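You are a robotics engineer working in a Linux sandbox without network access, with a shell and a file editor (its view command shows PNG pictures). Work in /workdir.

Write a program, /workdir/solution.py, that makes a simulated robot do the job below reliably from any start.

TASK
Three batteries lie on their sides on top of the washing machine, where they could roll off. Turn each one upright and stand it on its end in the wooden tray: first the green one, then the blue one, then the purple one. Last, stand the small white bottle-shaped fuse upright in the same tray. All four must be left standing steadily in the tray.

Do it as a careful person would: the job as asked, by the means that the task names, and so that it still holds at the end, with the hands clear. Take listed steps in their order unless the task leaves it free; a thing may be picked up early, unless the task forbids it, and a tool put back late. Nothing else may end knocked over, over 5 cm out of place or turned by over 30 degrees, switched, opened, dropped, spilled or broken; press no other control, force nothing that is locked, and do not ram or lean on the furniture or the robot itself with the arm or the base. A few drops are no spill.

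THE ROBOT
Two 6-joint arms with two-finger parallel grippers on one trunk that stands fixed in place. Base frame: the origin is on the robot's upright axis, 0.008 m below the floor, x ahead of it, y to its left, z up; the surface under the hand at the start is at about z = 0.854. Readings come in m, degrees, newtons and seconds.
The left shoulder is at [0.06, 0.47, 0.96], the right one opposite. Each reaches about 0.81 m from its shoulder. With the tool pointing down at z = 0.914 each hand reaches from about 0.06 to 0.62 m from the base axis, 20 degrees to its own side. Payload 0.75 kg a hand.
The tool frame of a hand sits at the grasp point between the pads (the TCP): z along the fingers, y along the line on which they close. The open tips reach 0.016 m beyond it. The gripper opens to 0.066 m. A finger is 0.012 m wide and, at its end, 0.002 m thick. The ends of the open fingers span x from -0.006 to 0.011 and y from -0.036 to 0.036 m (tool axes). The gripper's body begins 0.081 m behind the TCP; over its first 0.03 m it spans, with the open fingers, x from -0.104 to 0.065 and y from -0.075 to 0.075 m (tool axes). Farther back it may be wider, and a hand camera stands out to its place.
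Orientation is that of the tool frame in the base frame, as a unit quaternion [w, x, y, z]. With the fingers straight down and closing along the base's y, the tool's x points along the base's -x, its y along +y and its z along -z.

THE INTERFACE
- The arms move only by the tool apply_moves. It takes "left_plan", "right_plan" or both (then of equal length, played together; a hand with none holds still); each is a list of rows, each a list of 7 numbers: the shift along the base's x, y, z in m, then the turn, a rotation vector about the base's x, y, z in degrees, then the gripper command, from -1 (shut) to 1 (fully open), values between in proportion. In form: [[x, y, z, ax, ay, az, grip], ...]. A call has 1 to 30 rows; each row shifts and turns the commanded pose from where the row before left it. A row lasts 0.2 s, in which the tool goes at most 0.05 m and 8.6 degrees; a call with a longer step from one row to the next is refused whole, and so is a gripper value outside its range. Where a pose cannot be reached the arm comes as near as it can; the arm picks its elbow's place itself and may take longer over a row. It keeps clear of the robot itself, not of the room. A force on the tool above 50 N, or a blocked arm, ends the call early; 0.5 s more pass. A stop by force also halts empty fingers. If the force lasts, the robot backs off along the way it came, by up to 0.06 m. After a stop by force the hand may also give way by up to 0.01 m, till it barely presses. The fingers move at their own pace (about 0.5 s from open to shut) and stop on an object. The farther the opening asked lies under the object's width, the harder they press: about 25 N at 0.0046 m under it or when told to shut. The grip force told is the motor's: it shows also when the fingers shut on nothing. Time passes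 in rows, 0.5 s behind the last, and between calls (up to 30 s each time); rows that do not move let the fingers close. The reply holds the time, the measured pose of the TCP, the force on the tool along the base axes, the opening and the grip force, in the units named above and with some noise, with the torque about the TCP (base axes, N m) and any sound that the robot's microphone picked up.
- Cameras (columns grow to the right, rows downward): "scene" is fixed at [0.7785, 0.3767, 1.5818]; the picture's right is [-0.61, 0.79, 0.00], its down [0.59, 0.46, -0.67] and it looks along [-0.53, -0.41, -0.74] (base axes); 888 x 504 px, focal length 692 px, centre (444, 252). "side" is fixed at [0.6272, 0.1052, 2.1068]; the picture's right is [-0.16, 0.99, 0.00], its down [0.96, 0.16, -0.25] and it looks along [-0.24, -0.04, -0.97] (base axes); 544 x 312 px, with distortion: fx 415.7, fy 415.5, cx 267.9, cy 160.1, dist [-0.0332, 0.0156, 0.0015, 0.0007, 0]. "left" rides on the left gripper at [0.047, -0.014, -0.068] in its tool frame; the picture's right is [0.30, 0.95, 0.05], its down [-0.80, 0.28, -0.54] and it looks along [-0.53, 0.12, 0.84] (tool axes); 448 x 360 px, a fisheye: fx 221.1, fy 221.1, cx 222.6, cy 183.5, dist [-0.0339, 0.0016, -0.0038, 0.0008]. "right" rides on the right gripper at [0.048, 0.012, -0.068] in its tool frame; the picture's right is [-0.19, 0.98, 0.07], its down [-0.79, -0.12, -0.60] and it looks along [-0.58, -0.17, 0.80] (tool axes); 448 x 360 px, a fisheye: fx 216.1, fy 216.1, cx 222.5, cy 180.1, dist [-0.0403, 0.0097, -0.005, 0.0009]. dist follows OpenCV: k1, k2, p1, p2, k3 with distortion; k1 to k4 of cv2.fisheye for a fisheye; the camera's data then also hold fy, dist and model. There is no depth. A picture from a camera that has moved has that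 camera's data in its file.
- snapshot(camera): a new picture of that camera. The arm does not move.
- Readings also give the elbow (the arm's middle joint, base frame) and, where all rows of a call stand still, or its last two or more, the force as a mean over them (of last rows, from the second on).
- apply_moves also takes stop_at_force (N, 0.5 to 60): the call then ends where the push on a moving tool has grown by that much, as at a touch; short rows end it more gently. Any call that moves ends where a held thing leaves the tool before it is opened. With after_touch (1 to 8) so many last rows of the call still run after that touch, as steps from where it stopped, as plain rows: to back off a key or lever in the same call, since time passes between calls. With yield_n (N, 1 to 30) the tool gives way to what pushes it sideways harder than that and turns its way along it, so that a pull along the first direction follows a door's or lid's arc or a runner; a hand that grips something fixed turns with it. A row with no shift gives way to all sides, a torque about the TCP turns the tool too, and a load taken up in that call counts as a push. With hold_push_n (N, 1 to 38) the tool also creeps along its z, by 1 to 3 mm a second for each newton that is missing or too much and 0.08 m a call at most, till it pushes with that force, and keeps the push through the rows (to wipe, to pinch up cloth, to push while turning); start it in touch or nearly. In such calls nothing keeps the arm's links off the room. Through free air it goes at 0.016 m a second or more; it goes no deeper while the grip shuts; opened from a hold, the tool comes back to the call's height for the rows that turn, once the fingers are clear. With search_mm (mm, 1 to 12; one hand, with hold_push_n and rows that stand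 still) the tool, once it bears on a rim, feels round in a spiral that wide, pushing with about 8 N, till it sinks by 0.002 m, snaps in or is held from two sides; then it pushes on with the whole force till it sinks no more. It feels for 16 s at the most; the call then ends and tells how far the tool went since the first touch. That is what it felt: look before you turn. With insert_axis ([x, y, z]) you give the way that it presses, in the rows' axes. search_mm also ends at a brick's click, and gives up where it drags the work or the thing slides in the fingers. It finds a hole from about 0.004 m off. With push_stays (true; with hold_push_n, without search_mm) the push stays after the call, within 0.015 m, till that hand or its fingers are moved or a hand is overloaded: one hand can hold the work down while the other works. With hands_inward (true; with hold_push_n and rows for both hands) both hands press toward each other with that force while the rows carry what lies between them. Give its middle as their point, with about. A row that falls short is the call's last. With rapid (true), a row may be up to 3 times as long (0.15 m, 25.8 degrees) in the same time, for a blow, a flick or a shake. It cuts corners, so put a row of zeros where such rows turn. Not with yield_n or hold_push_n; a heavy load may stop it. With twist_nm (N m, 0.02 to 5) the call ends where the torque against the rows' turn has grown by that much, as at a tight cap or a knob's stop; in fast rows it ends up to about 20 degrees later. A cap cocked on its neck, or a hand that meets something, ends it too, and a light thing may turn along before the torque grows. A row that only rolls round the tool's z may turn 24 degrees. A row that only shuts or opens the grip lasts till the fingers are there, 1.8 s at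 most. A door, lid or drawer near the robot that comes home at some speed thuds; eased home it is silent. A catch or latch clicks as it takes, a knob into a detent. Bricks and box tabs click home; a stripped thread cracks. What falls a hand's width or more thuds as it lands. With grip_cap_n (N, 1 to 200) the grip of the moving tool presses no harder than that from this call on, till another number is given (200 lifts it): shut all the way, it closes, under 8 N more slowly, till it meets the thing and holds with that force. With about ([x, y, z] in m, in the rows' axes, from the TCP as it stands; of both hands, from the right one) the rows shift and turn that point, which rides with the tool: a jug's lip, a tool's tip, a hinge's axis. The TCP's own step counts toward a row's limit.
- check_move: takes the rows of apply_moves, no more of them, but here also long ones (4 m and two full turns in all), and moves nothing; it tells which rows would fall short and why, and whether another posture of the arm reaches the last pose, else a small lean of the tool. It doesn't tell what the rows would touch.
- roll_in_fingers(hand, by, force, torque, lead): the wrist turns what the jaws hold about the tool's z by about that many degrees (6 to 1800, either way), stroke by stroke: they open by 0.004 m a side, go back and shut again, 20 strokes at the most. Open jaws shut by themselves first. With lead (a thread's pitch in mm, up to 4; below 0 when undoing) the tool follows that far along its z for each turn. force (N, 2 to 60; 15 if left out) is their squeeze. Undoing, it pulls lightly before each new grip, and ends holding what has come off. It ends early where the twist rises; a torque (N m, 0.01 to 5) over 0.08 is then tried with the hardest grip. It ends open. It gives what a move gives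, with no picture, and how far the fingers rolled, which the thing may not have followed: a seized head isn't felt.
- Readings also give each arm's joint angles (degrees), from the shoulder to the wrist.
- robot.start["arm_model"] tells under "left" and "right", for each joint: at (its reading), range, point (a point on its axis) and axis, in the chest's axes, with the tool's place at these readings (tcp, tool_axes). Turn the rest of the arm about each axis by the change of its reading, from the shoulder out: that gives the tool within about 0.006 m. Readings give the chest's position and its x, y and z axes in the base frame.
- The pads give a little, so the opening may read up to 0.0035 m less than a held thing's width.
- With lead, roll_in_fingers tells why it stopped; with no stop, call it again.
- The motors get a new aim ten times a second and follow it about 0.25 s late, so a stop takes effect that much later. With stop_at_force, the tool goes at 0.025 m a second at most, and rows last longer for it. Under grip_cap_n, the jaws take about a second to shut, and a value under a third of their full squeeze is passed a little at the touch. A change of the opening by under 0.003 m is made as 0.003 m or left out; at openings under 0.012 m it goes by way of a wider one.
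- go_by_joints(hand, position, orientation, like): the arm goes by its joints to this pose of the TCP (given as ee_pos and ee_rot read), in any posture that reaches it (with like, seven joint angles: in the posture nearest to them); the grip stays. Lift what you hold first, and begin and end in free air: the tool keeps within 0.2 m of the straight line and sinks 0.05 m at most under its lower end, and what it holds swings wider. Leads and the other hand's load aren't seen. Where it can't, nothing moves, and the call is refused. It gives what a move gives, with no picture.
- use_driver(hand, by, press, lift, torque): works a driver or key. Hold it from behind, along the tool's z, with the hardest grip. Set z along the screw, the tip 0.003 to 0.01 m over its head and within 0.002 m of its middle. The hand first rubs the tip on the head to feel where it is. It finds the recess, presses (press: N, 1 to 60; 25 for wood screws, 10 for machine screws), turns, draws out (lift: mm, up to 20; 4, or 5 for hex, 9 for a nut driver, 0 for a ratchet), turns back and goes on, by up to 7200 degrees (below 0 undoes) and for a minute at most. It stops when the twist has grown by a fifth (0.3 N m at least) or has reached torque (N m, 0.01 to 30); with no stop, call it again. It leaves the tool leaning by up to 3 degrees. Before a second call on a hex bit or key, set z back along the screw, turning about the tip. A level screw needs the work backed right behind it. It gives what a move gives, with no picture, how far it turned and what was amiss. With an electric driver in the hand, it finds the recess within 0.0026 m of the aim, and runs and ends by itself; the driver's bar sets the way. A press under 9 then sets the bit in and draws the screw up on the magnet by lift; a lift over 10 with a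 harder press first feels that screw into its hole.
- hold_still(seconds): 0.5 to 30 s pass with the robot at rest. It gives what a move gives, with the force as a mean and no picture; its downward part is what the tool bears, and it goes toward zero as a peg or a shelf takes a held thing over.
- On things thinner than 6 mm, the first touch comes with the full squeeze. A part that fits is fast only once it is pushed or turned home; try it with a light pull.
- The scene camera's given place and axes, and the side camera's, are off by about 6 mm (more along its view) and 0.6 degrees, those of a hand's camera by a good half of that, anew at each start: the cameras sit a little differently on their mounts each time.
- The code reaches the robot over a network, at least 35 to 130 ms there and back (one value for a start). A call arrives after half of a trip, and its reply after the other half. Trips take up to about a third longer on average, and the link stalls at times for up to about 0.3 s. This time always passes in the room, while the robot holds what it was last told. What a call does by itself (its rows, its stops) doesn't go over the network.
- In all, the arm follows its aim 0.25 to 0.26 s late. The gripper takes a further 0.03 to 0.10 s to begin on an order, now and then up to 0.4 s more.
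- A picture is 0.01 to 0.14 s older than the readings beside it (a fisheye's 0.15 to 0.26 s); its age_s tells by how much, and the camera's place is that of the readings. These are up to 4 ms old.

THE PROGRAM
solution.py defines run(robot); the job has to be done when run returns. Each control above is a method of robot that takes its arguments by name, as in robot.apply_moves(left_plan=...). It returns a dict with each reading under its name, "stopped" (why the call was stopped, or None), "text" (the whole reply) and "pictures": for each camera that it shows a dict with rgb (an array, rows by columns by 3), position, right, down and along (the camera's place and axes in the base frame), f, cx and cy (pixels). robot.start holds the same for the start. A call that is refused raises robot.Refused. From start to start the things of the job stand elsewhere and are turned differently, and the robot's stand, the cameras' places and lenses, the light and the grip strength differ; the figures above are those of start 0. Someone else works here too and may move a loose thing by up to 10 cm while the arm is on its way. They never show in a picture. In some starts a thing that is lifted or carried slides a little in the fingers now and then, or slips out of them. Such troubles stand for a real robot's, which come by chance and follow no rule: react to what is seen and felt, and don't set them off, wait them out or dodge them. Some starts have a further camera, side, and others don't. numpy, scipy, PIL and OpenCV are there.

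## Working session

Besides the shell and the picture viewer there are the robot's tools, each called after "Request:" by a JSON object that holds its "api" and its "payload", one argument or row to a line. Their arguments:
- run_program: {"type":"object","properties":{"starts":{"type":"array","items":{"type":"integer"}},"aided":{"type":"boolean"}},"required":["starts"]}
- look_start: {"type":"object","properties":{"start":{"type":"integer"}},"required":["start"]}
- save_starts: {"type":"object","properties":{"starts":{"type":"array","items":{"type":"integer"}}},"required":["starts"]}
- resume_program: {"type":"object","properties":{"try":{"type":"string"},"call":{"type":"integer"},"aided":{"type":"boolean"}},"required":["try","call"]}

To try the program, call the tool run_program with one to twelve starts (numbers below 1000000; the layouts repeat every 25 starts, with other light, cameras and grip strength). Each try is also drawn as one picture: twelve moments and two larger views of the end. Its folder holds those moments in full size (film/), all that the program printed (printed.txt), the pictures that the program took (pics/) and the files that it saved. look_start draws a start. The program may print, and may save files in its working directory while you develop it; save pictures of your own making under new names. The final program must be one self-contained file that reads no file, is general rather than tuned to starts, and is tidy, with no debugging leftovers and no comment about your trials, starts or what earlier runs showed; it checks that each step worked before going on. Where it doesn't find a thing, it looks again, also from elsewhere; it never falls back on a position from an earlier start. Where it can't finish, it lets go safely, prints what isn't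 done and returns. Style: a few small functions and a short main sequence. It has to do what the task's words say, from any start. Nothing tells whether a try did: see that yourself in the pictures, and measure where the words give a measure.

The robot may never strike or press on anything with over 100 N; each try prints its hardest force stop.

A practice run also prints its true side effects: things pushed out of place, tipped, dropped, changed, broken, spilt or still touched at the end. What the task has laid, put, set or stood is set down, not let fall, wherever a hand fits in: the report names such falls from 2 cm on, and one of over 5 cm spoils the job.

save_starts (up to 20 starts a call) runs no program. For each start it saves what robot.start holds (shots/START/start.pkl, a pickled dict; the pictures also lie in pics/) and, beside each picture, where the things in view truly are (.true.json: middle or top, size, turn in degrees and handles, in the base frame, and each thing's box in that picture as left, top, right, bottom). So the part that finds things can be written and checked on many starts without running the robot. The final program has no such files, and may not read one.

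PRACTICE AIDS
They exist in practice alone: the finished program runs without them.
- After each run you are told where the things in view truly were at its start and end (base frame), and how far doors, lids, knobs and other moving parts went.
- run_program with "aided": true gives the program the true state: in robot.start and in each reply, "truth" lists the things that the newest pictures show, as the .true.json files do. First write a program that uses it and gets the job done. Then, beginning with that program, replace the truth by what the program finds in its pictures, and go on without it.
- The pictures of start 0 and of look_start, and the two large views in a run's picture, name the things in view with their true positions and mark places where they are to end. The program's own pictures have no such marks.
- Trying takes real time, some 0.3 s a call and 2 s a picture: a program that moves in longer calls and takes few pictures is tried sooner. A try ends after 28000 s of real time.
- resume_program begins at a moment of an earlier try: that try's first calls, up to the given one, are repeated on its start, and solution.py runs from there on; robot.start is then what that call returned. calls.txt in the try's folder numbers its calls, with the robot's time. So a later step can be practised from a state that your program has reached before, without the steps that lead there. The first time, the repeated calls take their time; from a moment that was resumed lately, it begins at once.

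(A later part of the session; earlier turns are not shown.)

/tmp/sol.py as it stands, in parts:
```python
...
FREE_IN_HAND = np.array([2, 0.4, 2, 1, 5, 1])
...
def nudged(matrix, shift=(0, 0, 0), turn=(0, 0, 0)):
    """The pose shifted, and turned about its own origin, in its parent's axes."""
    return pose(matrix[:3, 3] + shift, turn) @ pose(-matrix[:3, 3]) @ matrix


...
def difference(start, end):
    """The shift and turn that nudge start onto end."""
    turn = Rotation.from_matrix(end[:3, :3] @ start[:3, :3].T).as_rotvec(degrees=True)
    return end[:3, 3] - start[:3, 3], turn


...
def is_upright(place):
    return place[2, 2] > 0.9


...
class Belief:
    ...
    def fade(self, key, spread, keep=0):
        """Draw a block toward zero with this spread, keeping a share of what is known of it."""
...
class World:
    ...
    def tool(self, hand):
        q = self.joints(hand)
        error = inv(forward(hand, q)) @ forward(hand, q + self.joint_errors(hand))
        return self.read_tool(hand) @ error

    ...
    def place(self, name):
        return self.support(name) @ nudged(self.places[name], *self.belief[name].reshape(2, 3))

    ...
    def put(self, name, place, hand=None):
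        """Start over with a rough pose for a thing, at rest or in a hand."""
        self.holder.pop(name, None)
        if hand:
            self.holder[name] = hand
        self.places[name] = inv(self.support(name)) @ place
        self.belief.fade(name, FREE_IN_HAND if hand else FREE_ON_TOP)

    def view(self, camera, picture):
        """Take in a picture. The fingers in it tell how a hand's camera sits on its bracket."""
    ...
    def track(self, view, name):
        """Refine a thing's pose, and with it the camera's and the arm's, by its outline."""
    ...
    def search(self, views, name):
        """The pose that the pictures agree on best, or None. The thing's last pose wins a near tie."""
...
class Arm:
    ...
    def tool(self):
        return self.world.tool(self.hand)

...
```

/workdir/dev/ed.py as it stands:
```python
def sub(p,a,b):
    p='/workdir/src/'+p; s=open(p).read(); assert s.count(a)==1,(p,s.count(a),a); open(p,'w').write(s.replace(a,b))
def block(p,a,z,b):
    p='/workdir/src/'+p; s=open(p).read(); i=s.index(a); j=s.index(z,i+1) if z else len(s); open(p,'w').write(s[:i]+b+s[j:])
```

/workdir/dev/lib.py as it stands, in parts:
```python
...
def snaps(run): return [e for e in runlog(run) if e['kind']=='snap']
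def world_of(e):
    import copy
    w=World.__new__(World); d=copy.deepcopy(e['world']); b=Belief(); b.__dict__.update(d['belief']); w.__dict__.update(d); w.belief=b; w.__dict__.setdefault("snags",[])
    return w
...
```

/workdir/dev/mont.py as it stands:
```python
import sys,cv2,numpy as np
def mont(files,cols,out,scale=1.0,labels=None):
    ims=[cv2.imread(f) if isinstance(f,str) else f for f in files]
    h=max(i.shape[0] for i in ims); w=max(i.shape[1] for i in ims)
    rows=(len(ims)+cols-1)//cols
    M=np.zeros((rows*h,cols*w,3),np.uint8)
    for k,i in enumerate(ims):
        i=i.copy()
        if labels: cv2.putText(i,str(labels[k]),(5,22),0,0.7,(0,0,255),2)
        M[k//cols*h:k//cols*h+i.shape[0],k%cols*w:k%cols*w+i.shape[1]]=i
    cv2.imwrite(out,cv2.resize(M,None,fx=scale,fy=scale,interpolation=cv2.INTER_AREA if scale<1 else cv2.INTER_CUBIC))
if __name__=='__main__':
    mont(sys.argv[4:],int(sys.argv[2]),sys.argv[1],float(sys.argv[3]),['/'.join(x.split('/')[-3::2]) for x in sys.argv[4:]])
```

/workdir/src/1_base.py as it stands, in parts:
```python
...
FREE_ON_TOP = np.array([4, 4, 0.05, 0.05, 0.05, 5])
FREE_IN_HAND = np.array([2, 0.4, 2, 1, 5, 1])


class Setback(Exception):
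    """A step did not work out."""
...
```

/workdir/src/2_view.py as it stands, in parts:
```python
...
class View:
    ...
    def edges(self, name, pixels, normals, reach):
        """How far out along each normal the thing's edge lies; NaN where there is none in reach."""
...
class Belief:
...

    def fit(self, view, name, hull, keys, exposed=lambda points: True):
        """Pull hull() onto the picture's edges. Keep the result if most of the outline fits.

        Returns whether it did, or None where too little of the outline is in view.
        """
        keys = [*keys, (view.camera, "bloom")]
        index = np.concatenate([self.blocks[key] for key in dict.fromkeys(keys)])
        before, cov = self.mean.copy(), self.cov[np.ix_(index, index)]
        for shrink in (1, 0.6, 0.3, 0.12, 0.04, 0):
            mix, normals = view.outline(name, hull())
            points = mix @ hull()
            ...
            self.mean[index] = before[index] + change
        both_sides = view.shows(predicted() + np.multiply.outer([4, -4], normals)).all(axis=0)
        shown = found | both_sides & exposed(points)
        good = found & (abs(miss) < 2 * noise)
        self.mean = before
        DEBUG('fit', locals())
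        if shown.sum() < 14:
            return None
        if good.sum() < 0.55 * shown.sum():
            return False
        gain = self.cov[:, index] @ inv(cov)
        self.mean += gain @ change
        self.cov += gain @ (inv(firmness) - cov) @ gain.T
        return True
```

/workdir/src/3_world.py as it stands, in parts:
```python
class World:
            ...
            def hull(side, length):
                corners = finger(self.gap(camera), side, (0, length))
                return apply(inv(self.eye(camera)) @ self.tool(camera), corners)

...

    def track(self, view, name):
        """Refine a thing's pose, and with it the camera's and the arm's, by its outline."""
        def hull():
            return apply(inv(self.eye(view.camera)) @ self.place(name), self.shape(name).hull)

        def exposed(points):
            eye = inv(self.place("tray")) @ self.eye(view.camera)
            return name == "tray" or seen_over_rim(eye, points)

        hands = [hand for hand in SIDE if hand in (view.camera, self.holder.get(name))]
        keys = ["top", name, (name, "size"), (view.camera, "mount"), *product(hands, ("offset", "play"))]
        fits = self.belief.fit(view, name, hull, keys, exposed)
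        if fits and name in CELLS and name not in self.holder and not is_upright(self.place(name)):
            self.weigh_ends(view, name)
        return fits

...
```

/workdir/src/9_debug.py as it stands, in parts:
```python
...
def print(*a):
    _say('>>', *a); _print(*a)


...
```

View /workdir/pics/a.png

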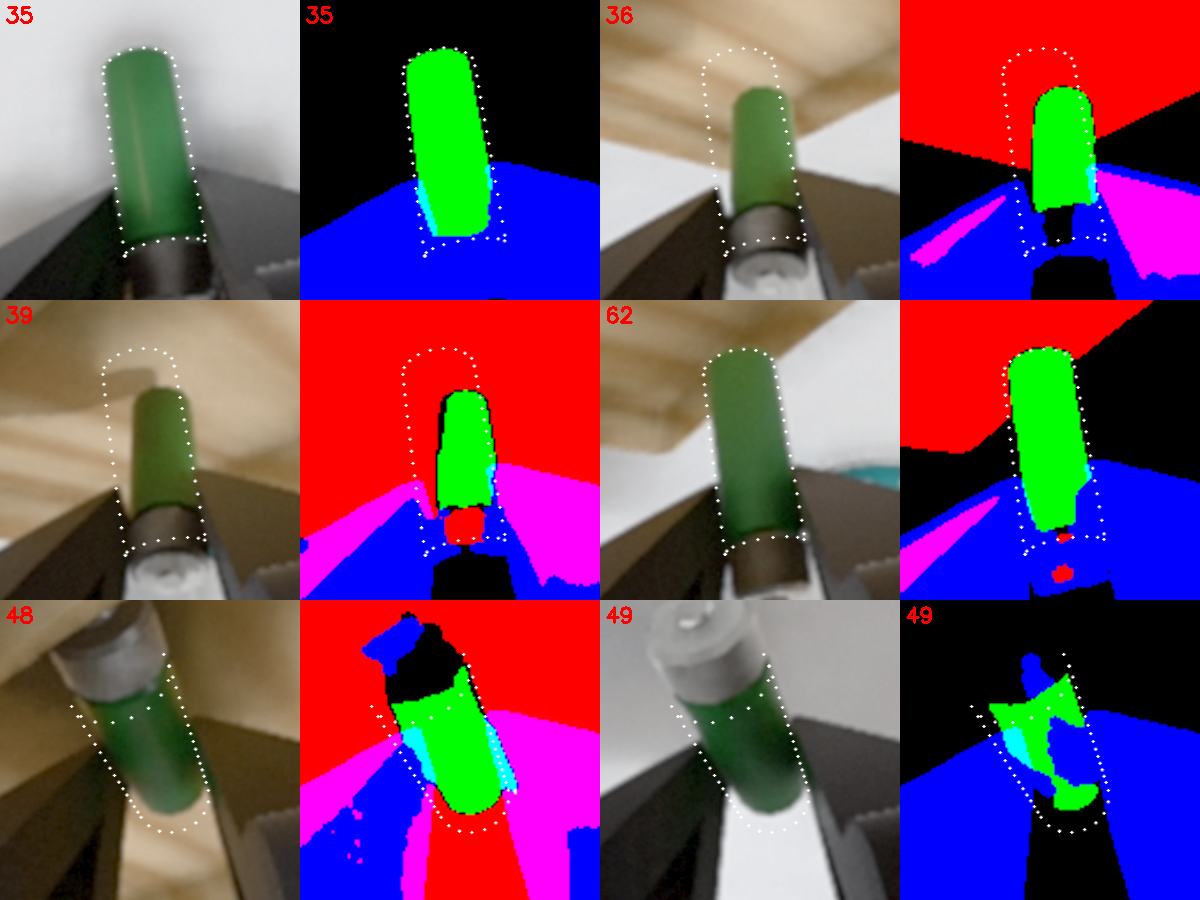

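```bash
cd /workdir; python3 - <<'EOF'
import glob,re,numpy as np
n=0
for f in sorted(glob.glob('runs/01[0-9]_*/trace.txt')):
    L=open(f).read().split('\n'); prev=None
    for i,l in enumerate(L):
        if l.startswith('MOVE'): prev=None; mv=l
        if l.startswith('#') and 'check_load' in l and 'in hand' in L[i+1]:
            n+=1
            m=re.findall(r'(\w+) (\d+)/(\d+)',l)
            p=re.search(r'in hand \[(.*?)\] pivot (\S+)',L[i+1]); p=np.array([*map(float,p[1].split()),float(p[2])])
            bad=not m or int(m[-1][1])<.7*int(m[-1][2])
            if bad or (prev is not None and (np.linalg.norm((p-prev)[:3])>4 or abs(p-prev)[3]>7)): print(f[5:-10],l[:90],'|',p,None if prev is None else (p-prev).round(1),mv[5:40])
            prev=p
print(n)
EOF
```

```text
010_start10 #60 t=263 right check_load fus 18/27 | [ 4.500e+00  1.000e-01  1.730e+01 -1.507e+02] None fuse right cost 10 tilt 30 -> [543.
010_start10 #62 t=271 right set_down/check_load fus 7/29 | [ 3.500e+00  1.000e-01  1.810e+01 -1.534e+02] [0. 0. 0. 0.] fuse right cost 10 tilt 30 -> [543.
010_start11 #32 t=134 left set_down/check_load blu 17/28 blu 21/26 | [  10.2    0.2   19.7 -123.5] [-5.8  0.4 -1.2 -1.1] blue left cost 11 tilt -30 -> [580.
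010_start11 #37 t=142 left check_load blu 16/19 blu 17/17 | [   6.5   -0.    18.1 -122.7] [-3.7 -0.2 -1.6  0.8] blue left cost 11 tilt -30 -> [580.
010_start11 #39 t=155 left set_down/check_load blu 20/29 | [   9.7    0.2   19.5 -122.2] [ 1.4  0.   1.  -0.1] blue left cost 11 tilt -30 -> [580.
010_start11 #44 t=162 left check_load blu 24/31 blu 32/34 | [  16.2    0.3   22.6 -121.8] [6.5 0.1 3.1 0.4] blue left cost 11 tilt -30 -> [580.
010_start11 #46 t=174 left set_down/check_load blu 18/33 | [ 1.650e+01  1.000e-01  2.290e+01 -1.229e+02] [0. 0. 0. 0.] blue left cost 11 tilt -30 -> [580.
010_start11 #65 t=252 left set_down/check_load fus 16/27 | [   2.4    0.    16.2 -150.7] [-0.3 -0.1  0.2 -0.2] fuse left cost 9 tilt 30 -> [546.0 
010_start11 #66 t=256 left set_down/check_load fus 18/28 | [ 2.400e+00 -1.000e-01  1.650e+01 -1.511e+02] [ 0.  -0.1  0.3 -0.4] fuse left cost 9 tilt 30 -> [546.0 
010_start12 #32 t=133 left set_down/check_load blu 21/24 blu 23/24 | [   7.9   -0.    17.7 -121.2] [-5.7  0.1 -1.9  0.2] blue left cost 9 tilt -30 -> [593.0
010_start12 #37 t=140 left check_load blu 8/25 | [   7.9   -0.    17.7 -121.3] [ 0.   0.   0.  -0.1] blue left cost 9 tilt -30 -> [593.0
010_start12 #38 t=148 left set_down/check_load blu 32/33 blu 32/32 | [  13.5   -0.2   19.  -120.1] [ 5.6 -0.2  1.3  1.2] blue left cost 9 tilt -30 -> [593.0
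010_start12 #49 t=201 left set_down/check_load pur 17/25 | [   8.8    0.2   21.3 -132.5] [-1.8  0.1 -0.7 -0.5] purple left cost 9 tilt -42 -> [534
010_start12 #60 t=253 right set_down/check_load fus 10/30 | [   3.6    0.    16.2 -137.5] [ 0.   0.  -0.1  0.2] fuse right cost 13 tilt 45 -> [474.
010_start13 #115 t=375 left check_load | [ -3.2   0.   15.6 -56.7] None blue left cost 15 tilt 33 -> [322.0
010_start14 #22 t=90 right set_down/check_load gre 14/29 | [ 1.410e+01  1.000e-01  2.050e+01 -1.217e+02] [ 0.   0.   0.  -0.1] green right cost 10 tilt -30 -> [59
010_start14 #50 t=220 right check_load fus 14/21 | [   3.    -0.    14.9 -151. ] None fuse right cost 10 tilt 30 -> [537.
010_start14 #52 t=228 right set_down/check_load fus 4/26 | [   2.5    0.    15.6 -151.7] [ 0.   0.   0.  -0.1] fuse right cost 10 tilt 30 -> [537.
010_start15 #51 t=211 left check_load fus 15/22 | [ 5.300e+00  1.000e-01  1.660e+01 -1.416e+02] None fuse left cost 12 tilt 38 -> [555.0
010_start15 #52 t=214 left set_down/check_load fus 19/31 | [ 5.000e+00  1.000e-01  1.730e+01 -1.421e+02] [-0.3  0.   0.7 -0.5] fuse left cost 12 tilt 38 -> [555.0
010_start15 #53 t=220 left set_down/check_load fus 17/32 | [ 5.000e+00  1.000e-01  1.730e+01 -1.421e+02] [0. 0. 0. 0.] fuse left cost 12 tilt 38 -> [555.0
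010_start16 #61 t=250 left set_down/check_load fus 13/24 | [ 2.200e+00  1.000e-01  1.640e+01 -1.515e+02] [0. 0. 0. 0.] fuse left cost 13 tilt 30 -> [558.0
010_start16 #62 t=254 left set_down/check_load fus 10/29 | [ 2.200e+00  1.000e-01  1.640e+01 -1.515e+02] [0. 0. 0. 0.] fuse left cost 13 tilt 30 -> [558.0
010_start7 #20 t=87 left check_load | [ -2.6  -0.   15.5 -56.2] None green left cost 14 tilt 33 -> [358.
010_start7 #21 t=96 left set_down/check_load gre 10/16 | [ -2.8   0.   15.4 -56.1] [-0.2  0.  -0.1  0.1] green left cost 14 tilt 33 -> [358.
010_start7 #22 t=101 left set_down/check_load gre 10/15 | [ -2.7   0.1  15.5 -55.1] [0.1 0.1 0.1 1. ] green left cost 14 tilt 33 -> [358.
010_start7 #50 t=232 left check_load | [-13.3   0.   14.9 105. ] None purple left cost 11 tilt 15 -> [358
010_start7 #51 t=241 left set_down/check_load | [-13.3  -0.   14.9 105. ] [ 0. -0.  0.  0.] purple left cost 11 tilt 15 -> [358
010_start7 #73 t=339 left set_down/check_load fus 4/27 | [   4.2   -0.    16.2 -150.5] [ 0.1  0.  -0.1  0.1] fuse left cost 11 tilt 30 -> [541.0
010_start8 #42 t=168 left set_down/check_load pur 13/29 | [  13.5   -0.    19.5 -121.5] [0. 0. 0. 0.] purple left cost 11 tilt -30 -> [53
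010_start8 #50 t=202 left check_load fus 10/31 | [   2.7   -0.    15.6 -142.2] None fuse left cost 16 tilt 38 -> [554.0
010_start8 #51 t=204 left set_down/check_load fus 19/30 | [   1.7   -0.    16.3 -143.1] [-1.   0.   0.7 -0.9] fuse left cost 16 tilt 38 -> [554.0
010_start8 #52 t=208 left set_down/check_load fus 14/30 | [   1.7   -0.    16.3 -143.1] [0. 0. 0. 0.] fuse left cost 16 tilt 38 -> [554.0
010_start9 #25 t=100 left check_load | [-15.9   0.    9.9  89.6] None green left cost 10 tilt 0 -> [322.0
010_start9 #76 t=328 left set_down/check_load fus 14/26 | [   2.5   -0.    16.7 -166.3] [0. 0. 0. 0.] fuse left cost 8 tilt 15 -> [521.0 
010_start9 #77 t=333 left set_down/check_load fus 5/26 | [   2.5   -0.    16.7 -166.3] [0. 0. 0. 0.] fuse left cost 8 tilt 15 -> [521.0 
011_start11 #75 t=240 left set_down/check_load fus 16/30 | [   2.2    0.    17.5 -151.1] [0.1 0.  0.  0. ] fuse left cost 9 tilt 30 -> [545.0 
011_start13 #82 t=289 left set_down/check_load fus 7/29 | [   2.3   -0.    15.  -142.3] [0.1 0.  0.  0.1] fuse left cost 12 tilt 38 -> [551.0
011_start17 #68 t=238 left set_down/check_load fus 13/26 | [ 6.000e-01  1.000e-01  1.660e+01 -1.539e+02] [ 0.1  0.  -0.1  0.2] fuse left cost 12 tilt 30 -> [527.0
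011_start18 #82 t=284 right set_down/check_load fus 13/29 | [ 2.500e+00 -1.000e-01  1.690e+01 -1.532e+02] [0. 0. 0. 0.] fuse right cost 12 tilt 30 -> [517.
011_start19 #82 t=291 left set_down/check_load fus 9/32 | [   5.9   -0.    18.7 -145.3] [0. 0. 0. 0.] fuse left cost 13 tilt 38 -> [495.0
011_start20 #22 t=88 left check_load | [-13.4  -0.   14.  105.1] None green left cost 11 tilt 15 -> [502.
011_start20 #103 t=359 right set_down/check_load fus 10/26 | [ 3.400e+00 -1.000e-01  1.660e+01 -1.533e+02] [ 0.1  0.  -0.1  0.1] fuse right cost 12 tilt 30 -> [465.
011_start21 #68 t=239 left set_down/check_load fus 7/26 | [   1.9    0.    16.  -151.4] [ 0.1  0.  -0.1  0.3] fuse left cost 9 tilt 30 -> [530.0 
011_start22 #64 t=215 left check_load fus 9/23 | [   2.7    0.    16.3 -142.3] None fuse left cost 12 tilt 38 -> [535.0
011_start22 #68 t=228 left set_down/check_load fus 11/27 | [   2.6   -0.    17.  -142.4] [0.  0.  0.1 0. ] fuse left cost 12 tilt 38 -> [535.0
011_start23 #96 t=339 right set_down/check_load fus 3/24 | [   2.7   -0.    17.7 -150.9] [ 0.1  0.  -0.1  0.1] fuse right cost 11 tilt 30 -> [502.
012_start100 #62 t=222 left set_down/check_load fus 17/26 | [  -0.3   -0.    15.5 -151.9] [-0.7  0.   0.3 -0.2] fuse left cost 9 tilt 30 -> [541.0 
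012_start100 #65 t=227 left set_down/check_load fus 10/26 | [  -0.3   -0.    15.5 -151.9] [0. 0. 0. 0.] fuse left cost 9 tilt 30 -> [541.0 
012_start101 #85 t=288 right set_down/check_load fus 20/30 | [ 4.300e+00  1.000e-01  1.560e+01 -1.419e+02] [-0.1  0.1 -0.1  0.1] fuse right cost 10 tilt 38 -> [536.
012_start102 #85 t=293 right set_down/check_load fus 13/27 | [ 4.000e+00  1.000e-01  1.760e+01 -1.521e+02] [0. 0. 0. 0.] fuse right cost 10 tilt 30 -> [496.
012_start103 #43 t=157 right set_down/check_load | [ -4.5   0.1  17.  -58.4] [0. 0. 0. 0.] blue right cost 14 tilt 33 -> [430.
012_start103 #46 t=160 right set_down/check_load | [ -4.5   0.1  17.  -58.4] [0. 0. 0. 0.] blue right cost 14 tilt 33 -> [430.
012_start103 #98 t=343 right set_down/check_load fus 13/31 | [ 3.000e+00 -1.000e-01  1.630e+01 -1.358e+02] [-0.1  0.   0.1 -0.1] fuse right cost 31 tilt 45 -> [705.
012_start104 #75 t=279 right set_down/check_load fus 16/29 | [   2.9   -0.    16.9 -150.6] [ 0.1  0.2  1.  -0.5] fuse right cost 12 tilt 30 -> [480.
012_start104 #78 t=283 right set_down/check_load fus 5/30 | [   2.9   -0.    16.9 -150.6] [0. 0. 0. 0.] fuse right cost 12 tilt 30 -> [480.
012_start105 #62 t=210 left set_down/check_load fus 14/27 | [ 1.600e+00  1.000e-01  1.670e+01 -1.511e+02] [0. 0. 0. 0.] fuse left cost 10 tilt 30 -> [524.0
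012_start105 #65 t=215 left set_down/check_load fus 13/29 | [ 1.600e+00  1.000e-01  1.670e+01 -1.511e+02] [0. 0. 0. 0.] fuse left cost 10 tilt 30 -> [524.0
012_start106 #22 t=86 left check_load | [ -5.9   0.   12.1 -75. ] None green left cost 13 tilt 15 -> [358.
012_start106 #78 t=284 left set_down/check_load fus 5/27 | [ 2.400e+00  1.000e-01  1.680e+01 -1.516e+02] [0.  0.  0.  0.1] fuse left cost 11 tilt 30 -> [543.0
012_start107 #22 t=85 left check_load | [ -2.9  -0.   15.7 -56.7] None green left cost 14 tilt 33 -> [358.
012_start107 #23 t=97 left set_down/check_load gre 12/19 gre 13/15 gre 12/15 | [ -1.7  -0.2  18.4 -46.2] [ 1.2 -0.2  2.7 10.5] green left cost 14 tilt 33 -> [358.
012_start107 #26 t=102 left set_down/check_load gre 13/18 gre 16/18 gre 16/18 | [ -3.3  -0.1  16.3 -55.5] [-1.6  0.1 -2.1 -9.3] green left cost 14 tilt 33 -> [358.
012_start107 #61 t=246 left check_load | [-13.4  -0.   15.1 105.6] None purple left cost 11 tilt 15 -> [358
012_start107 #62 t=258 left set_down/check_load | [-13.4  -0.   15.1 105.6] [0. 0. 0. 0.] purple left cost 11 tilt 15 -> [358
012_start107 #65 t=264 left set_down/check_load | [-13.4  -0.   15.1 105.6] [0. 0. 0. 0.] purple left cost 11 tilt 15 -> [358
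012_start107 #88 t=349 left set_down/check_load fus 18/29 | [ 4.700e+00  1.000e-01  1.630e+01 -1.493e+02] [ 0.4  0.1  1.1 -0.6] fuse left cost 12 tilt 30 -> [542.0
012_start107 #91 t=355 left set_down/check_load fus 15/30 | [ 4.700e+00  1.000e-01  1.630e+01 -1.493e+02] [0. 0. 0. 0.] fuse left cost 12 tilt 30 -> [542.0
012_start108 #61 t=213 left check_load | [   3.5   -0.    15.8 -142.3] None fuse left cost 15 tilt 38 -> [552.0
012_start108 #62 t=219 left set_down/check_load fus 21/31 | [ 3.000e+00  1.000e-01  1.590e+01 -1.427e+02] [-0.5  0.1  0.1 -0.4] fuse left cost 15 tilt 38 -> [552.0
012_start108 #65 t=225 left set_down/check_load fus 14/31 | [ 3.000e+00  1.000e-01  1.590e+01 -1.428e+02] [ 0.   0.   0.  -0.1] fuse left cost 15 tilt 38 -> [552.0
012_start124 #81 t=272 right set_down/check_load fus 15/28 | [ 4.900e+00 -1.000e-01  1.710e+01 -1.428e+02] [ 0.1  0.  -0.2  0.2] fuse right cost 12 tilt 38 -> [516.
013_start25 #86 t=292 left set_down/check_load | [ 1.470e+01 -1.000e-01  1.790e+01 -1.213e+02] [ 0.   0.   0.1 -0.1] fuse left cost 11 tilt -30 -> [466.
013_start26 #97 t=368 right set_down/check_load fus 12/25 | [  17.9   -0.    16.1 -121.2] [0. 0. 0. 0.] fuse right cost 11 tilt -30 -> [535
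013_start26 #100 t=374 right set_down/check_load fus 4/15 | [  17.9   -0.    16.1 -121.2] [0. 0. 0. 0.] fuse right cost 11 tilt -30 -> [535
013_start27 #74 t=284 left set_down/check_load pur 36/39 | [ 0.7  5.5 12.6 61.6] [ 5.000e-01 -1.000e-01  0.000e+00  2.348e+02] purple left cost 84 tilt 33 -> [430
013_start27 #77 t=289 left set_down/check_load pur 35/39 | [ 0.5  5.3 13.2 37.2] [ -0.2  -0.2   0.6 -24.4] purple left cost 84 tilt 33 -> [430
013_start27 #114 t=406 right set_down/check_load fus 9/15 | [ 1.560e+01  1.000e-01  1.710e+01 -1.213e+02] [-0.1  0.   0.1  0.1] fuse right cost 11 tilt -30 -> [436
013_start29 #87 t=316 right check_load fus 16/23 | [   3.6   -0.2   18.2 -151.6] None fuse right cost 12 tilt 30 -> [477.
013_start30 #93 t=308 right set_down/check_load fus 14/25 | [ 1.180e+01  1.000e-01  1.850e+01 -1.212e+02] [-0.6  0.1  0.   0.2] fuse right cost 12 tilt -30 -> [525
013_start31 #29 t=105 left check_load | [ -5.8   0.   12.6 -74.8] None green left cost 15 tilt 15 -> [358.
013_start31 #121 t=419 left set_down/check_load fus 15/22 fus 17/22 | [ 6.900e+00  1.000e-01  1.750e+01 -1.234e+02] [-6.3  0.2 -3.3  3.3] fuse left cost 14 tilt -30 -> [483.
013_start34 #81 t=292 left check_load | [  11.1   -0.    18.8 -132.3] None purple left cost 8 tilt -42 -> [502
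013_start34 #95 t=330 left check_load fus 18/26 | [   1.4   -0.    14.2 -149.8] None fuse left cost 9 tilt 30 -> [518.0 
013_start34 #158 t=517 left set_down/check_load fus 7/15 | [  13.6   -0.2   17.4 -122.3] [0. 0. 0. 0.] fuse left cost 10 tilt -30 -> [460.
013_start37 #38 t=140 left check_load gre 10/15 | [  5.2  -0.1   9.2 -58.3] None green left cost 15 tilt 33 -> [358.
013_start37 #39 t=156 left set_down/check_load | [  5.2  -0.1   9.2 -58.3] [0. 0. 0. 0.] green left cost 15 tilt 33 -> [358.
013_start37 #107 t=381 right set_down/check_load | [  17.2   -0.2   16.  -120.5] [ 0.1  0.  -0.1  0.1] fuse right cost 11 tilt -30 -> [539
015_start109 #75 t=286 left set_down/check_load fus 18/28 | [ 4.800e+00  1.000e-01  1.690e+01 -1.504e+02] [-0.1  0.   0.9 -0.5] fuse left cost 9 tilt 30 -> [519.0 
015_start109 #78 t=292 left set_down/check_load fus 12/30 | [ 4.800e+00  1.000e-01  1.690e+01 -1.504e+02] [0. 0. 0. 0.] fuse left cost 9 tilt 30 -> [519.0 
015_start110 #74 t=268 right check_load fus 12/24 | [ 4.000e+00  1.000e-01  1.640e+01 -1.502e+02] None fuse right cost 10 tilt 30 -> [543.
015_start110 #78 t=280 right set_down/check_load fus 11/27 | [ 3.800e+00  1.000e-01  1.760e+01 -1.511e+02] [ 0.   0.  -0.1  0. ] fuse right cost 10 tilt 30 -> [543.
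015_start111 #62 t=232 left set_down/check_load fus 12/29 | [ 2.200e+00  1.000e-01  1.440e+01 -1.516e+02] [0. 0. 0. 0.] fuse left cost 9 tilt 30 -> [544.0 
015_start111 #65 t=237 left set_down/check_load fus 11/30 | [ 2.200e+00  1.000e-01  1.440e+01 -1.516e+02] [0. 0. 0. 0.] fuse left cost 9 tilt 30 -> [544.0 
015_start112 #75 t=272 left set_down/check_load fus 14/31 | [   4.1   -0.    17.5 -148.9] [0. 0. 0. 0.] fuse left cost 11 tilt 30 -> [540.0
015_start112 #78 t=278 left set_down/check_load fus 16/31 | [   4.1   -0.    17.5 -148.9] [0. 0. 0. 0.] fuse left cost 11 tilt 30 -> [540.0
015_start113 #35 t=133 left check_load blu 9/16 | [  8.4  -0.   10.1 105. ] None blue left cost 15 tilt 15 -> [430.0
015_start113 #91 t=331 left set_down/check_load fus 17/29 fus 15/29 | [   1.6   -0.3   19.6 -147.5] [-2.8 -0.2  0.5 -3. ] fuse left cost 13 tilt 38 -> [552.0
015_start114 #81 t=285 right check_load fus 11/26 | [   3.8   -0.    16.6 -149.8] None fuse right cost 10 tilt 30 -> [541.
015_start114 #85 t=295 right set_down/check_load fus 8/29 | [ 3.60e+00 -1.00e-01  1.75e+01 -1.51e+02] [ 0.   0.   0.1 -0.1] fuse right cost 10 tilt 30 -> [541.
015_start115 #62 t=211 left set_down/check_load fus 18/27 | [ 5.400e+00  1.000e-01  1.640e+01 -1.421e+02] [ 0.3  0.1  0.4 -0.2] fuse left cost 10 tilt 38 -> [556.0
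015_start115 #65 t=217 left set_down/check_load fus 17/31 | [ 5.40e+00  1.00e-01  1.64e+01 -1.42e+02] [0.  0.  0.  0.1] fuse left cost 10 tilt 38 -> [556.0
015_start116 #29 t=102 left check_load | [-13.7  -0.   14.7 105.1] None green left cost 10 tilt 15 -> [538.
015_start116 #104 t=365 left set_down/check_load fus 15/29 | [   2.1    0.    15.4 -151.1] [0. 0. 0. 0.] fuse left cost 13 tilt 30 -> [558.0
015_start116 #107 t=371 left set_down/check_load fus 13/29 | [   2.1    0.    15.4 -151.1] [0. 0. 0. 0.] fuse left cost 13 tilt 30 -> [558.0
015_start117 #65 t=232 left set_down/check_load fus 15/27 fus 14/27 | [  -0.3    0.    14.5 -151.4] [-3.8  0.  -2.  -0.6] fuse left cost 12 tilt 30 -> [527.0
015_start118 #78 t=286 right set_down/check_load fus 14/32 | [   4.7    0.    18.3 -153.5] [0. 0. 0. 0.] fuse right cost 12 tilt 30 -> [516.
015_start119 #22 t=83 left check_load | [-13.8   0.   14.7 104.6] None green left cost 11 tilt 15 -> [358.
015_start119 #26 t=99 left set_down/check_load | [-14.4  -0.2  16.  105. ] [0.  0.  0.1 0.1] green left cost 11 tilt 15 -> [358.
015_start119 #86 t=285 left set_down/check_load fus 10/30 | [   2.7    0.    17.5 -142.4] [0. 0. 0. 0.] fuse left cost 13 tilt 38 -> [494.0
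015_start120 #91 t=341 right set_down/check_load fus 6/27 | [   3.7   -0.    18.9 -152.2] [0. 0. 0. 0.] fuse right cost 12 tilt 30 -> [464.
016_start40 #88 t=255 left set_down/check_load fus 19/31 | [   4.     0.    18.2 -143.9] [-0.1 -0.1  0.3 -0.2] fuse left cost 12 tilt 38 -> [558.0
016_start41 #29 t=100 left check_load | [-15.1  -0.   10.8  89.9] None green left cost 10 tilt 0 -> [538.0
016_start41 #114 t=356 left set_down/check_load fus 17/28 | [   2.2   -0.2   17.4 -150.8] [-0.7 -0.2  0.5 -0.7] fuse left cost 13 tilt 30 -> [558.0
016_start41 #120 t=360 left set_down/check_load fus 17/28 | [ 2.400e+00 -1.000e-01  1.750e+01 -1.513e+02] [ 0.2  0.1 -0.1  0.2] fuse left cost 13 tilt 30 -> [558.0
016_start41 #123 t=366 left set_down/check_load fus 12/28 | [ 2.300e+00 -1.000e-01  1.750e+01 -1.513e+02] [-0.1  0.   0.   0. ] fuse left cost 13 tilt 30 -> [558.0
016_start42 #80 t=252 left set_down/check_load fus 11/27 | [ 2.600e+00  1.000e-01  1.610e+01 -1.529e+02] [ 0.1  0.  -0.1  0.4] fuse left cost 12 tilt 30 -> [528.0
016_start44 #22 t=84 left check_load | [-13.1  -0.   15.2 105.1] None green left cost 11 tilt 15 -> [358.
016_start44 #113 t=396 right check_load fus 19/29 | [   4.1   -0.2   13.9 -134.6] None fuse right cost 12 tilt 45 -> [552.
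016_start44 #123 t=409 right set_down/check_load fus 5/24 | [   3.3    0.    14.8 -137.7] [ 0.1  0.  -0.2  0.2] fuse right cost 12 tilt 45 -> [552.
016_start46 #77 t=232 left set_down/check_load fus 19/28 | [   4.1   -0.    17.3 -150.5] [ 0.3  0.1  0.7 -1.1] fuse left cost 9 tilt 30 -> [532.0 
016_start46 #86 t=242 left set_down/check_load fus 5/26 | [   3.9    0.    17.9 -151.9] [0. 0. 0. 0.] fuse left cost 9 tilt 30 -> [532.0 
016_start46 #96 t=286 left check_load | [ -4.9   0.   16.2 -57. ] None blue left cost 68 tilt 33 -> [358.0
016_start48 #31 t=124 left set_down/check_load gre 36/40 | [  0.9   5.6  13.6 -84.7] [  0.1   0.    1.2 -11.4] green left cost 25 tilt 33 -> [394.
016_start48 #34 t=129 left set_down/check_load gre 33/39 | [  0.6   5.5  14.  -67.8] [-0.3 -0.1  0.4 16.9] green left cost 25 tilt 33 -> [394.
016_start48 #59 t=225 left set_down/check_load blu 19/19 blu 19/19 | [ -5.   -0.2  15.  -65.3] [0.9 0.  1.9 9.9] blue left cost 14 tilt 15 -> [430.0
016_start48 #119 t=370 right set_down/check_load fus 20/32 | [   5.    -0.    18.8 -151.3] [ 1.2  0.1  1.5 -0.8] fuse right cost 11 tilt 30 -> [513.
016_start48 #122 t=375 right set_down/check_load fus 16/31 | [   5.    -0.    18.8 -151.2] [0.  0.  0.  0.1] fuse right cost 11 tilt 30 -> [513.
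017_start28 #42 t=197 right set_down/check_load | [ -4.2   0.   16.7 -58.1] [0. 0. 0. 0.] blue right cost 15 tilt 33 -> [466.
017_start28 #83 t=348 right set_down/check_load fus 13/31 | [   4.3   -0.    16.4 -137.6] [0. 0. 0. 0.] fuse right cost 24 tilt 45 -> [707.
017_start32 #19 t=83 left check_load | [ -4.  -0.  16. -57.] None green left cost 14 tilt 33 -> [394.
017_start32 #20 t=97 left set_down/check_load | [ -4.  -0.  16. -57.] [0. 0. 0. 0.] green left cost 14 tilt 33 -> [394.
017_start32 #52 t=232 left check_load | [-13.9   0.   14.9 105. ] None purple left cost 12 tilt 15 -> [394
017_start32 #74 t=321 left check_load fus 21/31 | [ 4.800e+00 -1.000e-01  1.620e+01 -1.408e+02] None fuse left cost 12 tilt 38 -> [539.0
017_start32 #77 t=332 left set_down/check_load fus 15/31 | [ 5.000e+00  1.000e-01  1.640e+01 -1.424e+02] [0. 0. 0. 0.] fuse left cost 12 tilt 38 -> [539.0
017_start35 #31 t=148 right set_down/check_load blu 39/39 | [  1.6   5.8  12.5 -13.4] [-0.5  0.   0.7 23.1] blue right cost 23 tilt 33 -> [502.
017_start35 #33 t=154 right set_down/check_load blu 39/39 | [ 1.5  5.7 12.6 -5.3] [-0.1 -0.1  0.1  8.1] blue right cost 23 tilt 33 -> [502.
017_start35 #66 t=301 right check_load | [  13.8    0.    18.  -120.1] None purple right cost 14 tilt -30 -> [5
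017_start35 #73 t=338 left check_load | [ -4.1   0.   12.4 -74.6] None purple left cost 13 tilt 15 -> [430
017_start35 #98 t=443 right set_down/check_load fus 15/29 | [   4.5   -0.    18.5 -153.9] [ 0.1  0.1 -0.1  0.1] fuse right cost 10 tilt 30 -> [542.
017_start38 #63 t=260 left check_load fus 10/18 | [   2.4   -0.    14.7 -148.3] None fuse left cost 12 tilt 30 -> [553.0
017_start38 #66 t=270 left set_down/check_load fus 12/28 | [   3.5   -0.    17.3 -152. ] [ 0.1  0.  -0.1  0.2] fuse left cost 12 tilt 30 -> [553.0
017_start45 #19 t=85 left check_load | [-1.320e+01 -1.000e-01  1.520e+01  1.052e+02] None green left cost 11 tilt 15 -> [466.
017_start45 #20 t=99 left set_down/check_load | [-1.320e+01 -1.000e-01  1.520e+01  1.052e+02] [0. 0. 0. 0.] green left cost 11 tilt 15 -> [466.
017_start45 #22 t=104 left set_down/check_load | [-1.320e+01 -1.000e-01  1.520e+01  1.052e+02] [0. 0. 0. 0.] green left cost 11 tilt 15 -> [466.
017_start45 #82 t=353 right set_down/check_load fus 9/29 | [   2.6    0.    16.5 -151. ] [-0.1  0.   0.1 -0.1] fuse right cost 12 tilt 30 -> [467.
017_start47 #52 t=224 left check_load fus 12/22 | [   3.3    0.    15.4 -142.3] None fuse left cost 12 tilt 38 -> [536.0
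017_start47 #55 t=236 left set_down/check_load fus 12/28 | [ 2.900e+00 -1.000e-01  1.600e+01 -1.429e+02] [0. 0. 0. 0.] fuse left cost 12 tilt 38 -> [536.0
017_start49 #65 t=259 right set_down/check_load fus 12/32 | [   6.3    0.    17.4 -142.9] [ 0.   0.  -0.1  0.1] fuse right cost 12 tilt 38 -> [517.
017_start59 #66 t=301 left set_down/check_load fus 15/32 | [   4.6    0.2   18.3 -153. ] [ 0.   0.  -0.1  0.1] fuse left cost 9 tilt 30 -> [520.0 
018_start203 #36 t=94 right set_down/check_load gre 2/27 | [  11.4   -0.2   20.9 -131.7] [0. 0. 0. 0.] green right cost 10 tilt -42 -> [65
018_start203 #39 t=99 right set_down/check_load gre 2/28 | [  11.4   -0.2   20.9 -131.7] [0. 0. 0. 0.] green right cost 10 tilt -42 -> [65
018_start203 #48 t=127 right check_load gre 10/27 | [  6.9  -0.    7.1 123. ] None green right cost 28 tilt 33 -> [466
018_start203 #49 t=132 right set_down/check_load gre 14/25 | [  9.2   0.    8.9 123.5] [2.3 0.  1.8 0.5] green right cost 28 tilt 33 -> [466
018_start203 #52 t=137 right set_down/check_load gre 14/25 | [  9.1   0.    9.4 123.6] [-0.1  0.   0.5  0.1] green right cost 28 tilt 33 -> [466
019_start201 #83 t=314 right set_down/check_load fus 13/28 | [ 1.700e+00 -1.000e-01  1.490e+01 -1.436e+02] [0.1 0.  0.  0.1] fuse right cost 10 tilt 38 -> [537.
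019_start203 #48 t=180 right check_load | [ -3.9  -0.   16.2 -56.8] None blue right cost 15 tilt 33 -> [466.
019_start203 #87 t=322 right check_load fus 16/26 | [   3.7   -0.2   15.3 -134.1] None fuse right cost 24 tilt 45 -> [705.
019_start203 #91 t=333 right set_down/check_load fus 14/31 | [   2.1   -0.    17.  -135.7] [0. 0. 0. 0.] fuse right cost 24 tilt 45 -> [705.
1090
```

```bash
cd /workdir/dev; cat > t33.py <<'EOF'
from lib import *
def load(w,v,name,hand,K):
    for _ in range(3):
        before=w.place(name); w.put(name,before,hand)
        f=w.track(v,name)
        if f is False and K is not None:
            w.belief.fade(name,K); f=w.track(v,name)
        if norm(difference(before,w.place(name)))<3: break
    return f
Ks=[None,np.array([8,.4,8,1,5,1]),np.array([8,.4,8,1,10,1]),4*FREE_IN_HAND]
S=snaps('018_start203')
for i in (36,39,48):
    for K in Ks:
        e=S[i]; w=world_of(e); v=w.view(e['camera'],e['picture']); h=e['camera']; n=w.load(h); p0=w.place(n)
        f=load(w,v,n,h,K); print(i,K,f,*difference(p0,w.place(n)))
rng=np.random.default_rng(0); R=[]
for run in ['015_start109','015_start110','015_start111','015_start112','015_start114','015_start117','015_start118','019_start201']:
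    for e in snaps(run):
        if e['where']!='set_down/check_load': continue
        w=world_of(e); h=e['camera']; n=w.load(h)
        if n=='fuse' or not is_upright(w.place(n)): continue
        v=w.view(h,e['picture']); load(w,v,n,h,None); p0=w.place(n)
        a=rng.uniform(-1.2,1.2); r=rng.uniform(5,14); T=w.tool(h); side=np.cross(T[:3,1],[0,0,1]); piv=rng.normal()*5
        p1=nudged(p0,r*(np.cos(a)*np.array([0,0,1])+np.sin(a)*side),piv*T[:3,1]); row=[]
        for K in Ks:
            w=world_of(e); w.put(n,p1,h); f=load(w,v,n,h,K); d=difference(p0,w.place(n)); row.append([bool(f),norm(d[0]),norm(d[1])])
        R.append(row)
R=np.array(R); print(len(R))
for k,K in enumerate(Ks): print(K,R[:,k,0].mean(),np.percentile(R[:,k,1],[50,90,100]),np.percentile(R[:,k,2],[50,90,100]))
EOF
python3 t33.py
```

```text
36 None False [ -0.0  -0.0   0.0] [ -0.0  -0.0   0.0]
36 [  8.0   0.4   8.0   1.0   5.0   1.0] True [ 11.1   9.0  -0.1] [  1.8  -1.5  -0.0]
36 [  8.0   0.4   8.0   1.0  10.0   1.0] True [ 12.3   9.7  -4.5] [ 14.2 -17.6   0.2]
36 [  8.0   1.6   8.0   4.0  20.0   4.0] True [  9.6   8.1  -2.7] [ 15.7 -18.7   0.7]
39 None False [ -0.0   0.0   0.0] [  0.0  -0.0   0.0]
39 [  8.0   0.4   8.0   1.0   5.0   1.0] False [ -0.0   0.0   0.0] [  0.0  -0.0   0.0]
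39 [  8.0   0.4   8.0   1.0  10.0   1.0] True [ 11.4   9.9  -3.3] [ 15.5 -17.8  -0.0]
39 [  8.0   1.6   8.0   4.0  20.0   4.0] True [  9.4   8.7  -2.2] [ 16.0 -18.8  -0.1]
48 None False [ -0.0   0.0   0.0] [ -0.0  -0.0   0.0]
48 [  8.0   0.4   8.0   1.0   5.0   1.0] False [ -0.0   0.0   0.0] [ -0.0  -0.0   0.0]
48 [  8.0   0.4   8.0   1.0  10.0   1.0] False [ -0.0   0.0   0.0] [ -0.0  -0.0   0.0]
48 [  8.0   1.6   8.0   4.0  20.0   4.0] True [  4.0   2.7  -6.4] [  2.2  -2.4   1.2]
48
None 0.7916666666666666 [  7.0  12.9  13.6] [  3.1   6.5   9.1]
[  8.0   0.4   8.0   1.0   5.0   1.0] 1.0 [  3.2  11.6  12.4] [  2.0   6.1   7.8]
[  8.0   0.4   8.0   1.0  10.0   1.0] 1.0 [  3.2  11.6  12.4] [  2.0   6.1   7.8]
[  8.0   1.6   8.0   4.0  20.0   4.0] 1.0 [  3.2  11.6  12.4] [  2.2   6.1   7.8]
```

```bash
cd /workdir/dev; cat > e.py <<'EOF'
from ed import *
sub('2_view.py','''    def fit(self, view, name, hull, keys, exposed=lambda points: True):
        """Pull hull() onto the picture's edges. Keep the result if most of the outline fits.
''','''    def fit(self, view, name, hull, keys, exposed=lambda points: True, share=FAIR_FIT):
        """Pull hull() onto the picture's edges. Keep the result if that share of the outline fits.
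''')
sub('2_view.py','good.sum() < 0.55 * shown.sum()','good.sum() < share * shown.sum()')
sub('1_base.py','''FREE_IN_HAND = np.array([2, 0.4, 2, 1, 5, 1])
''','''FREE_IN_HAND = np.array([2, 0.4, 2, 1, 5, 1])
SLID_IN_HAND = np.array([8, 0.6, 8, 1, 12, 1])
FAIR_FIT, CLOSE_FIT = 0.55, 0.88
''')
sub('3_world.py','def track(self, view, name):','def track(self, view, name, share=FAIR_FIT):')
sub('3_world.py','fit(view, name, hull, keys, exposed)','fit(view, name, hull, keys, exposed, share)')
EOF
python3 e.py; cat > t33.py <<'EOF'
from lib import *
def load(w,v,name,hand,K):
    for _ in range(K[0]):
        before=w.place(name)
        for j,(sp,sh) in enumerate(K[1]):
            w.put(name,before,hand); w.belief.fade(name,sp)
            f=w.track(v,name,sh)
            if f is not False: break
        if norm(difference(before,w.place(name)))<3: break
    return f
F,W=FREE_IN_HAND,SLID_IN_HAND
Ks=[(3,[(F,.55)]),(3,[(F,.88),(W,.88),(F,.55)]),(1,[(F,.88),(W,.88),(F,.55)]),(3,[(F,.92),(W,.85),(F,.55)])]
if sys.argv[1]=='0':
  S=snaps('018_start203')
  for i in (36,39,48):
    for K in Ks:
        e=S[i]; w=world_of(e); v=w.view(e['camera'],e['picture']); h=e['camera']; n=w.load(h); p0=w.place(n)
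        f=load(w,v,n,h,K); print(i,f,*difference(p0,w.place(n)))
rng=np.random.default_rng(0); R={}
for run in ['015_start%d'%i for i in range(109,121)]:
    for e in snaps(run):
        if e['where']!='set_down/check_load': continue
        w=world_of(e); h=e['camera']; n=w.load(h); kind='fuse' if n=='fuse' else 'up' if is_upright(w.place(n)) else 'lay'
        v=w.view(h,e['picture']); load(w,v,n,h,Ks[0]); p0=w.place(n)
        a=rng.uniform(-3,3); r=rng.uniform(4,14); T=w.tool(h); side=np.cross(T[:3,1],[0,0,1]); piv=rng.uniform(-25,25)
        p1=nudged(p0,r*(np.cos(a)*np.array([0,0,1])+np.sin(a)*side),piv*T[:3,1]) if sys.argv[1]=='1' else world_of(e).place(n); row=[]
        for K in Ks:
            w=world_of(e); w.put(n,p1,h); f=load(w,v,n,h,K); d=difference(p0,w.place(n)); row.append([bool(f),norm(d[0]),norm(d[1])])
        R.setdefault(kind,[]).append(row)
for kind,r in R.items():
    r=np.array(r); print(sys.argv[1],kind,len(r))
    for k,K in enumerate(Ks): print('  ',k,'%.2f'%r[:,k,0].mean(),np.percentile(r[:,k,1],[50,75,90,100]),np.percentile(r[:,k,2],[50,75,90,100]))
EOF
(python3 t33.py 0 >/tmp/o0 & python3 t33.py 1 > /tmp/o1; wait); cat /tmp/o0 /tmp/o1
```

```text
1 up 73
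   0 0.66 [  6.0  11.8  13.1  13.8] [ 11.0  16.9  22.0  25.2]
   1 0.99 [  1.8   3.5   5.0  10.7] [  4.8   8.9  14.1  25.5]
   2 0.99 [  1.8   3.8   5.3  10.7] [  5.8  10.3  16.5  25.3]
   3 1.00 [  1.4   2.8   4.1   9.9] [  3.6   6.9  11.8  25.5]
1 lay 20
   0 0.40 [  8.6  11.0  12.9  13.9] [ 16.3  21.2  23.1  24.9]
   1 0.70 [  2.0   7.0  10.2  13.9] [  3.5  14.4  21.2  23.3]
   2 0.70 [  2.2   7.0  10.2  13.9] [  4.4  14.4  21.7  23.3]
   3 0.70 [  2.0   7.0  10.2  13.9] [  3.5  14.4  21.2  23.3]
1 fuse 28
   0 0.46 [ 10.0  11.2  12.6  13.8] [ 14.0  17.4  23.0  24.9]
   1 0.54 [  8.7  10.6  11.5  13.3] [  9.8  15.2  23.0  24.9]
   2 0.54 [  8.7  10.6  11.5  13.3] [ 10.5  15.2  23.0  24.9]
   3 0.54 [  8.7  10.6  11.5  13.3] [  8.8  15.2  23.0  24.9]Traceback (most recent call last):
  File "/workdir/dev/t33.py", line 11, in <module>
    F,W=FREE_IN_HAND,SLID_IN_HAND
        ^^^^^^^^^^^^
NameError: name 'FREE_IN_HAND' is not defined
```

```bash
cd /workdir/dev; sed -i 's/<3: break/<K[2]: break/; s/^Ks=.*/Ks=[(3,[(F,.55)],3),(3,[(F,.92),(W,.85),(F,.55)],3),(5,[(F,.92),(W,.85),(F,.55)],1.5),(5,[(F,.92),(W*[1,1,1,1,1.7,1],.8),(F,.55)],2),(5,[(F,.95),(W*[1,1,1,1,1.7,1],.85),(F,.55)],2)]/' t33.py; (python3 t33.py 0 >/tmp/o0 & sleep 5; python3 t33.py 1 > /tmp/o1; wait); cat /tmp/o0 /tmp/o1
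```

```text
36 False [ -0.0  -0.0   0.0] [ -0.0  -0.0   0.0]
36 True [ 11.4   9.2  -3.9] [ 14.5 -18.2   0.2]
36 True [ 11.4   9.2  -3.9] [ 14.5 -18.2   0.2]
36 True [ 11.0   8.9  -3.6] [ 14.7 -18.4   0.2]
36 True [ 11.0   8.9  -3.6] [ 14.7 -18.4   0.2]
39 False [ -0.0   0.0   0.0] [  0.0  -0.0   0.0]
39 False [ -0.0   0.0   0.0] [  0.0  -0.0   0.0]
39 False [ -0.0   0.0   0.0] [  0.0  -0.0   0.0]
39 False [ -0.0   0.0   0.0] [  0.0  -0.0   0.0]
39 False [ -0.0   0.0   0.0] [  0.0  -0.0   0.0]
48 False [ -0.0   0.0   0.0] [ -0.0  -0.0   0.0]
48 False [ -0.0   0.0   0.0] [ -0.0  -0.0   0.0]
48 False [ -0.0   0.0   0.0] [ -0.0  -0.0   0.0]
48 False [ -0.0   0.0   0.0] [ -0.0  -0.0   0.0]
48 False [ -0.0   0.0   0.0] [ -0.0  -0.0   0.0]
0 up 73
   0 1.00 [  0.0   0.1   0.1   0.2] [  0.0   0.1   0.2   0.7]
   1 1.00 [  0.0   0.1   0.1   1.1] [  0.0   0.1   0.2   2.6]
   2 1.00 [  0.1   0.1   0.3   1.7] [  0.1   0.2   0.7   4.5]
   3 1.00 [  0.0   0.1   0.1   1.4] [  0.0   0.1   0.4   3.5]
   4 1.00 [  0.1   0.1   0.7   1.5] [  0.1   0.1   0.6   3.5]
0 lay 20
   0 0.95 [  0.0   0.0   0.1   0.1] [  0.0   0.1   0.1   0.1]
   1 0.95 [  0.0   0.0   0.1   0.2] [  0.0   0.1   0.3   2.5]
   2 0.95 [  0.0   0.1   0.3   1.0] [  0.1   0.2   2.5   9.0]
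   3 0.95 [  0.0   0.1   0.2   1.0] [  0.1   0.1   2.8   4.4]
   4 0.95 [  0.0   0.1   0.5   1.5] [  0.1   0.6   5.3  10.3]
0 fuse 28
   0 0.50 [  0.0   0.0   0.1   2.3] [  0.0   0.0   0.1   6.2]
   1 0.50 [  0.0   0.0   0.1   2.3] [  0.0   0.0   0.1   6.2]
   2 0.50 [  0.0   0.1   0.2   3.5] [  0.0   0.0   0.7  10.0]
   3 0.50 [  0.0   0.1   0.3   3.8] [  0.0   0.0   1.3  10.7]
   4 0.50 [  0.0   0.1   0.8   3.5] [  0.0   0.4   3.1  10.0]
1 up 73
   0 0.66 [  6.0  11.8  13.1  13.8] [ 11.0  16.9  22.0  25.2]
   1 1.00 [  1.4   2.8   4.1   9.9] [  3.6   6.9  11.8  25.5]
   2 1.00 [  1.4   2.7   4.0   9.9] [  3.5   6.5   8.6  25.5]
   3 1.00 [  1.3   2.7   3.8   8.0] [  2.4   4.8   8.2  27.1]
   4 0.99 [  1.3   2.1   3.4  10.7] [  2.1   4.6   8.1  32.0]
1 lay 20
   0 0.40 [  8.6  11.0  12.9  13.9] [ 16.3  21.2  23.1  24.9]
   1 0.70 [  2.0   7.0  10.2  13.9] [  3.5  14.4  21.2  23.3]
   2 0.70 [  1.9   7.0  10.2  13.9] [  3.1  14.4  21.2  23.3]
   3 0.75 [  1.2   4.8   9.7  12.9] [  3.0   9.1  19.1  23.3]
   4 0.75 [  1.3   4.8   9.7  12.9] [  3.0   9.2  19.1  23.3]
1 fuse 28
   0 0.46 [ 10.0  11.2  12.6  13.8] [ 14.0  17.4  23.0  24.9]
   1 0.54 [  8.7  10.6  11.5  13.3] [  8.8  15.2  23.0  24.9]
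   2 0.54 [  8.9  10.8  11.5  13.3] [  8.6  15.2  23.2  24.9]
   3 0.54 [  8.8  10.8  11.5  13.3] [  8.8  15.2  23.2  24.9]
   4 0.54 [  8.8  10.8  11.5  13.3] [  8.8  15.2  23.2  24.9]
```

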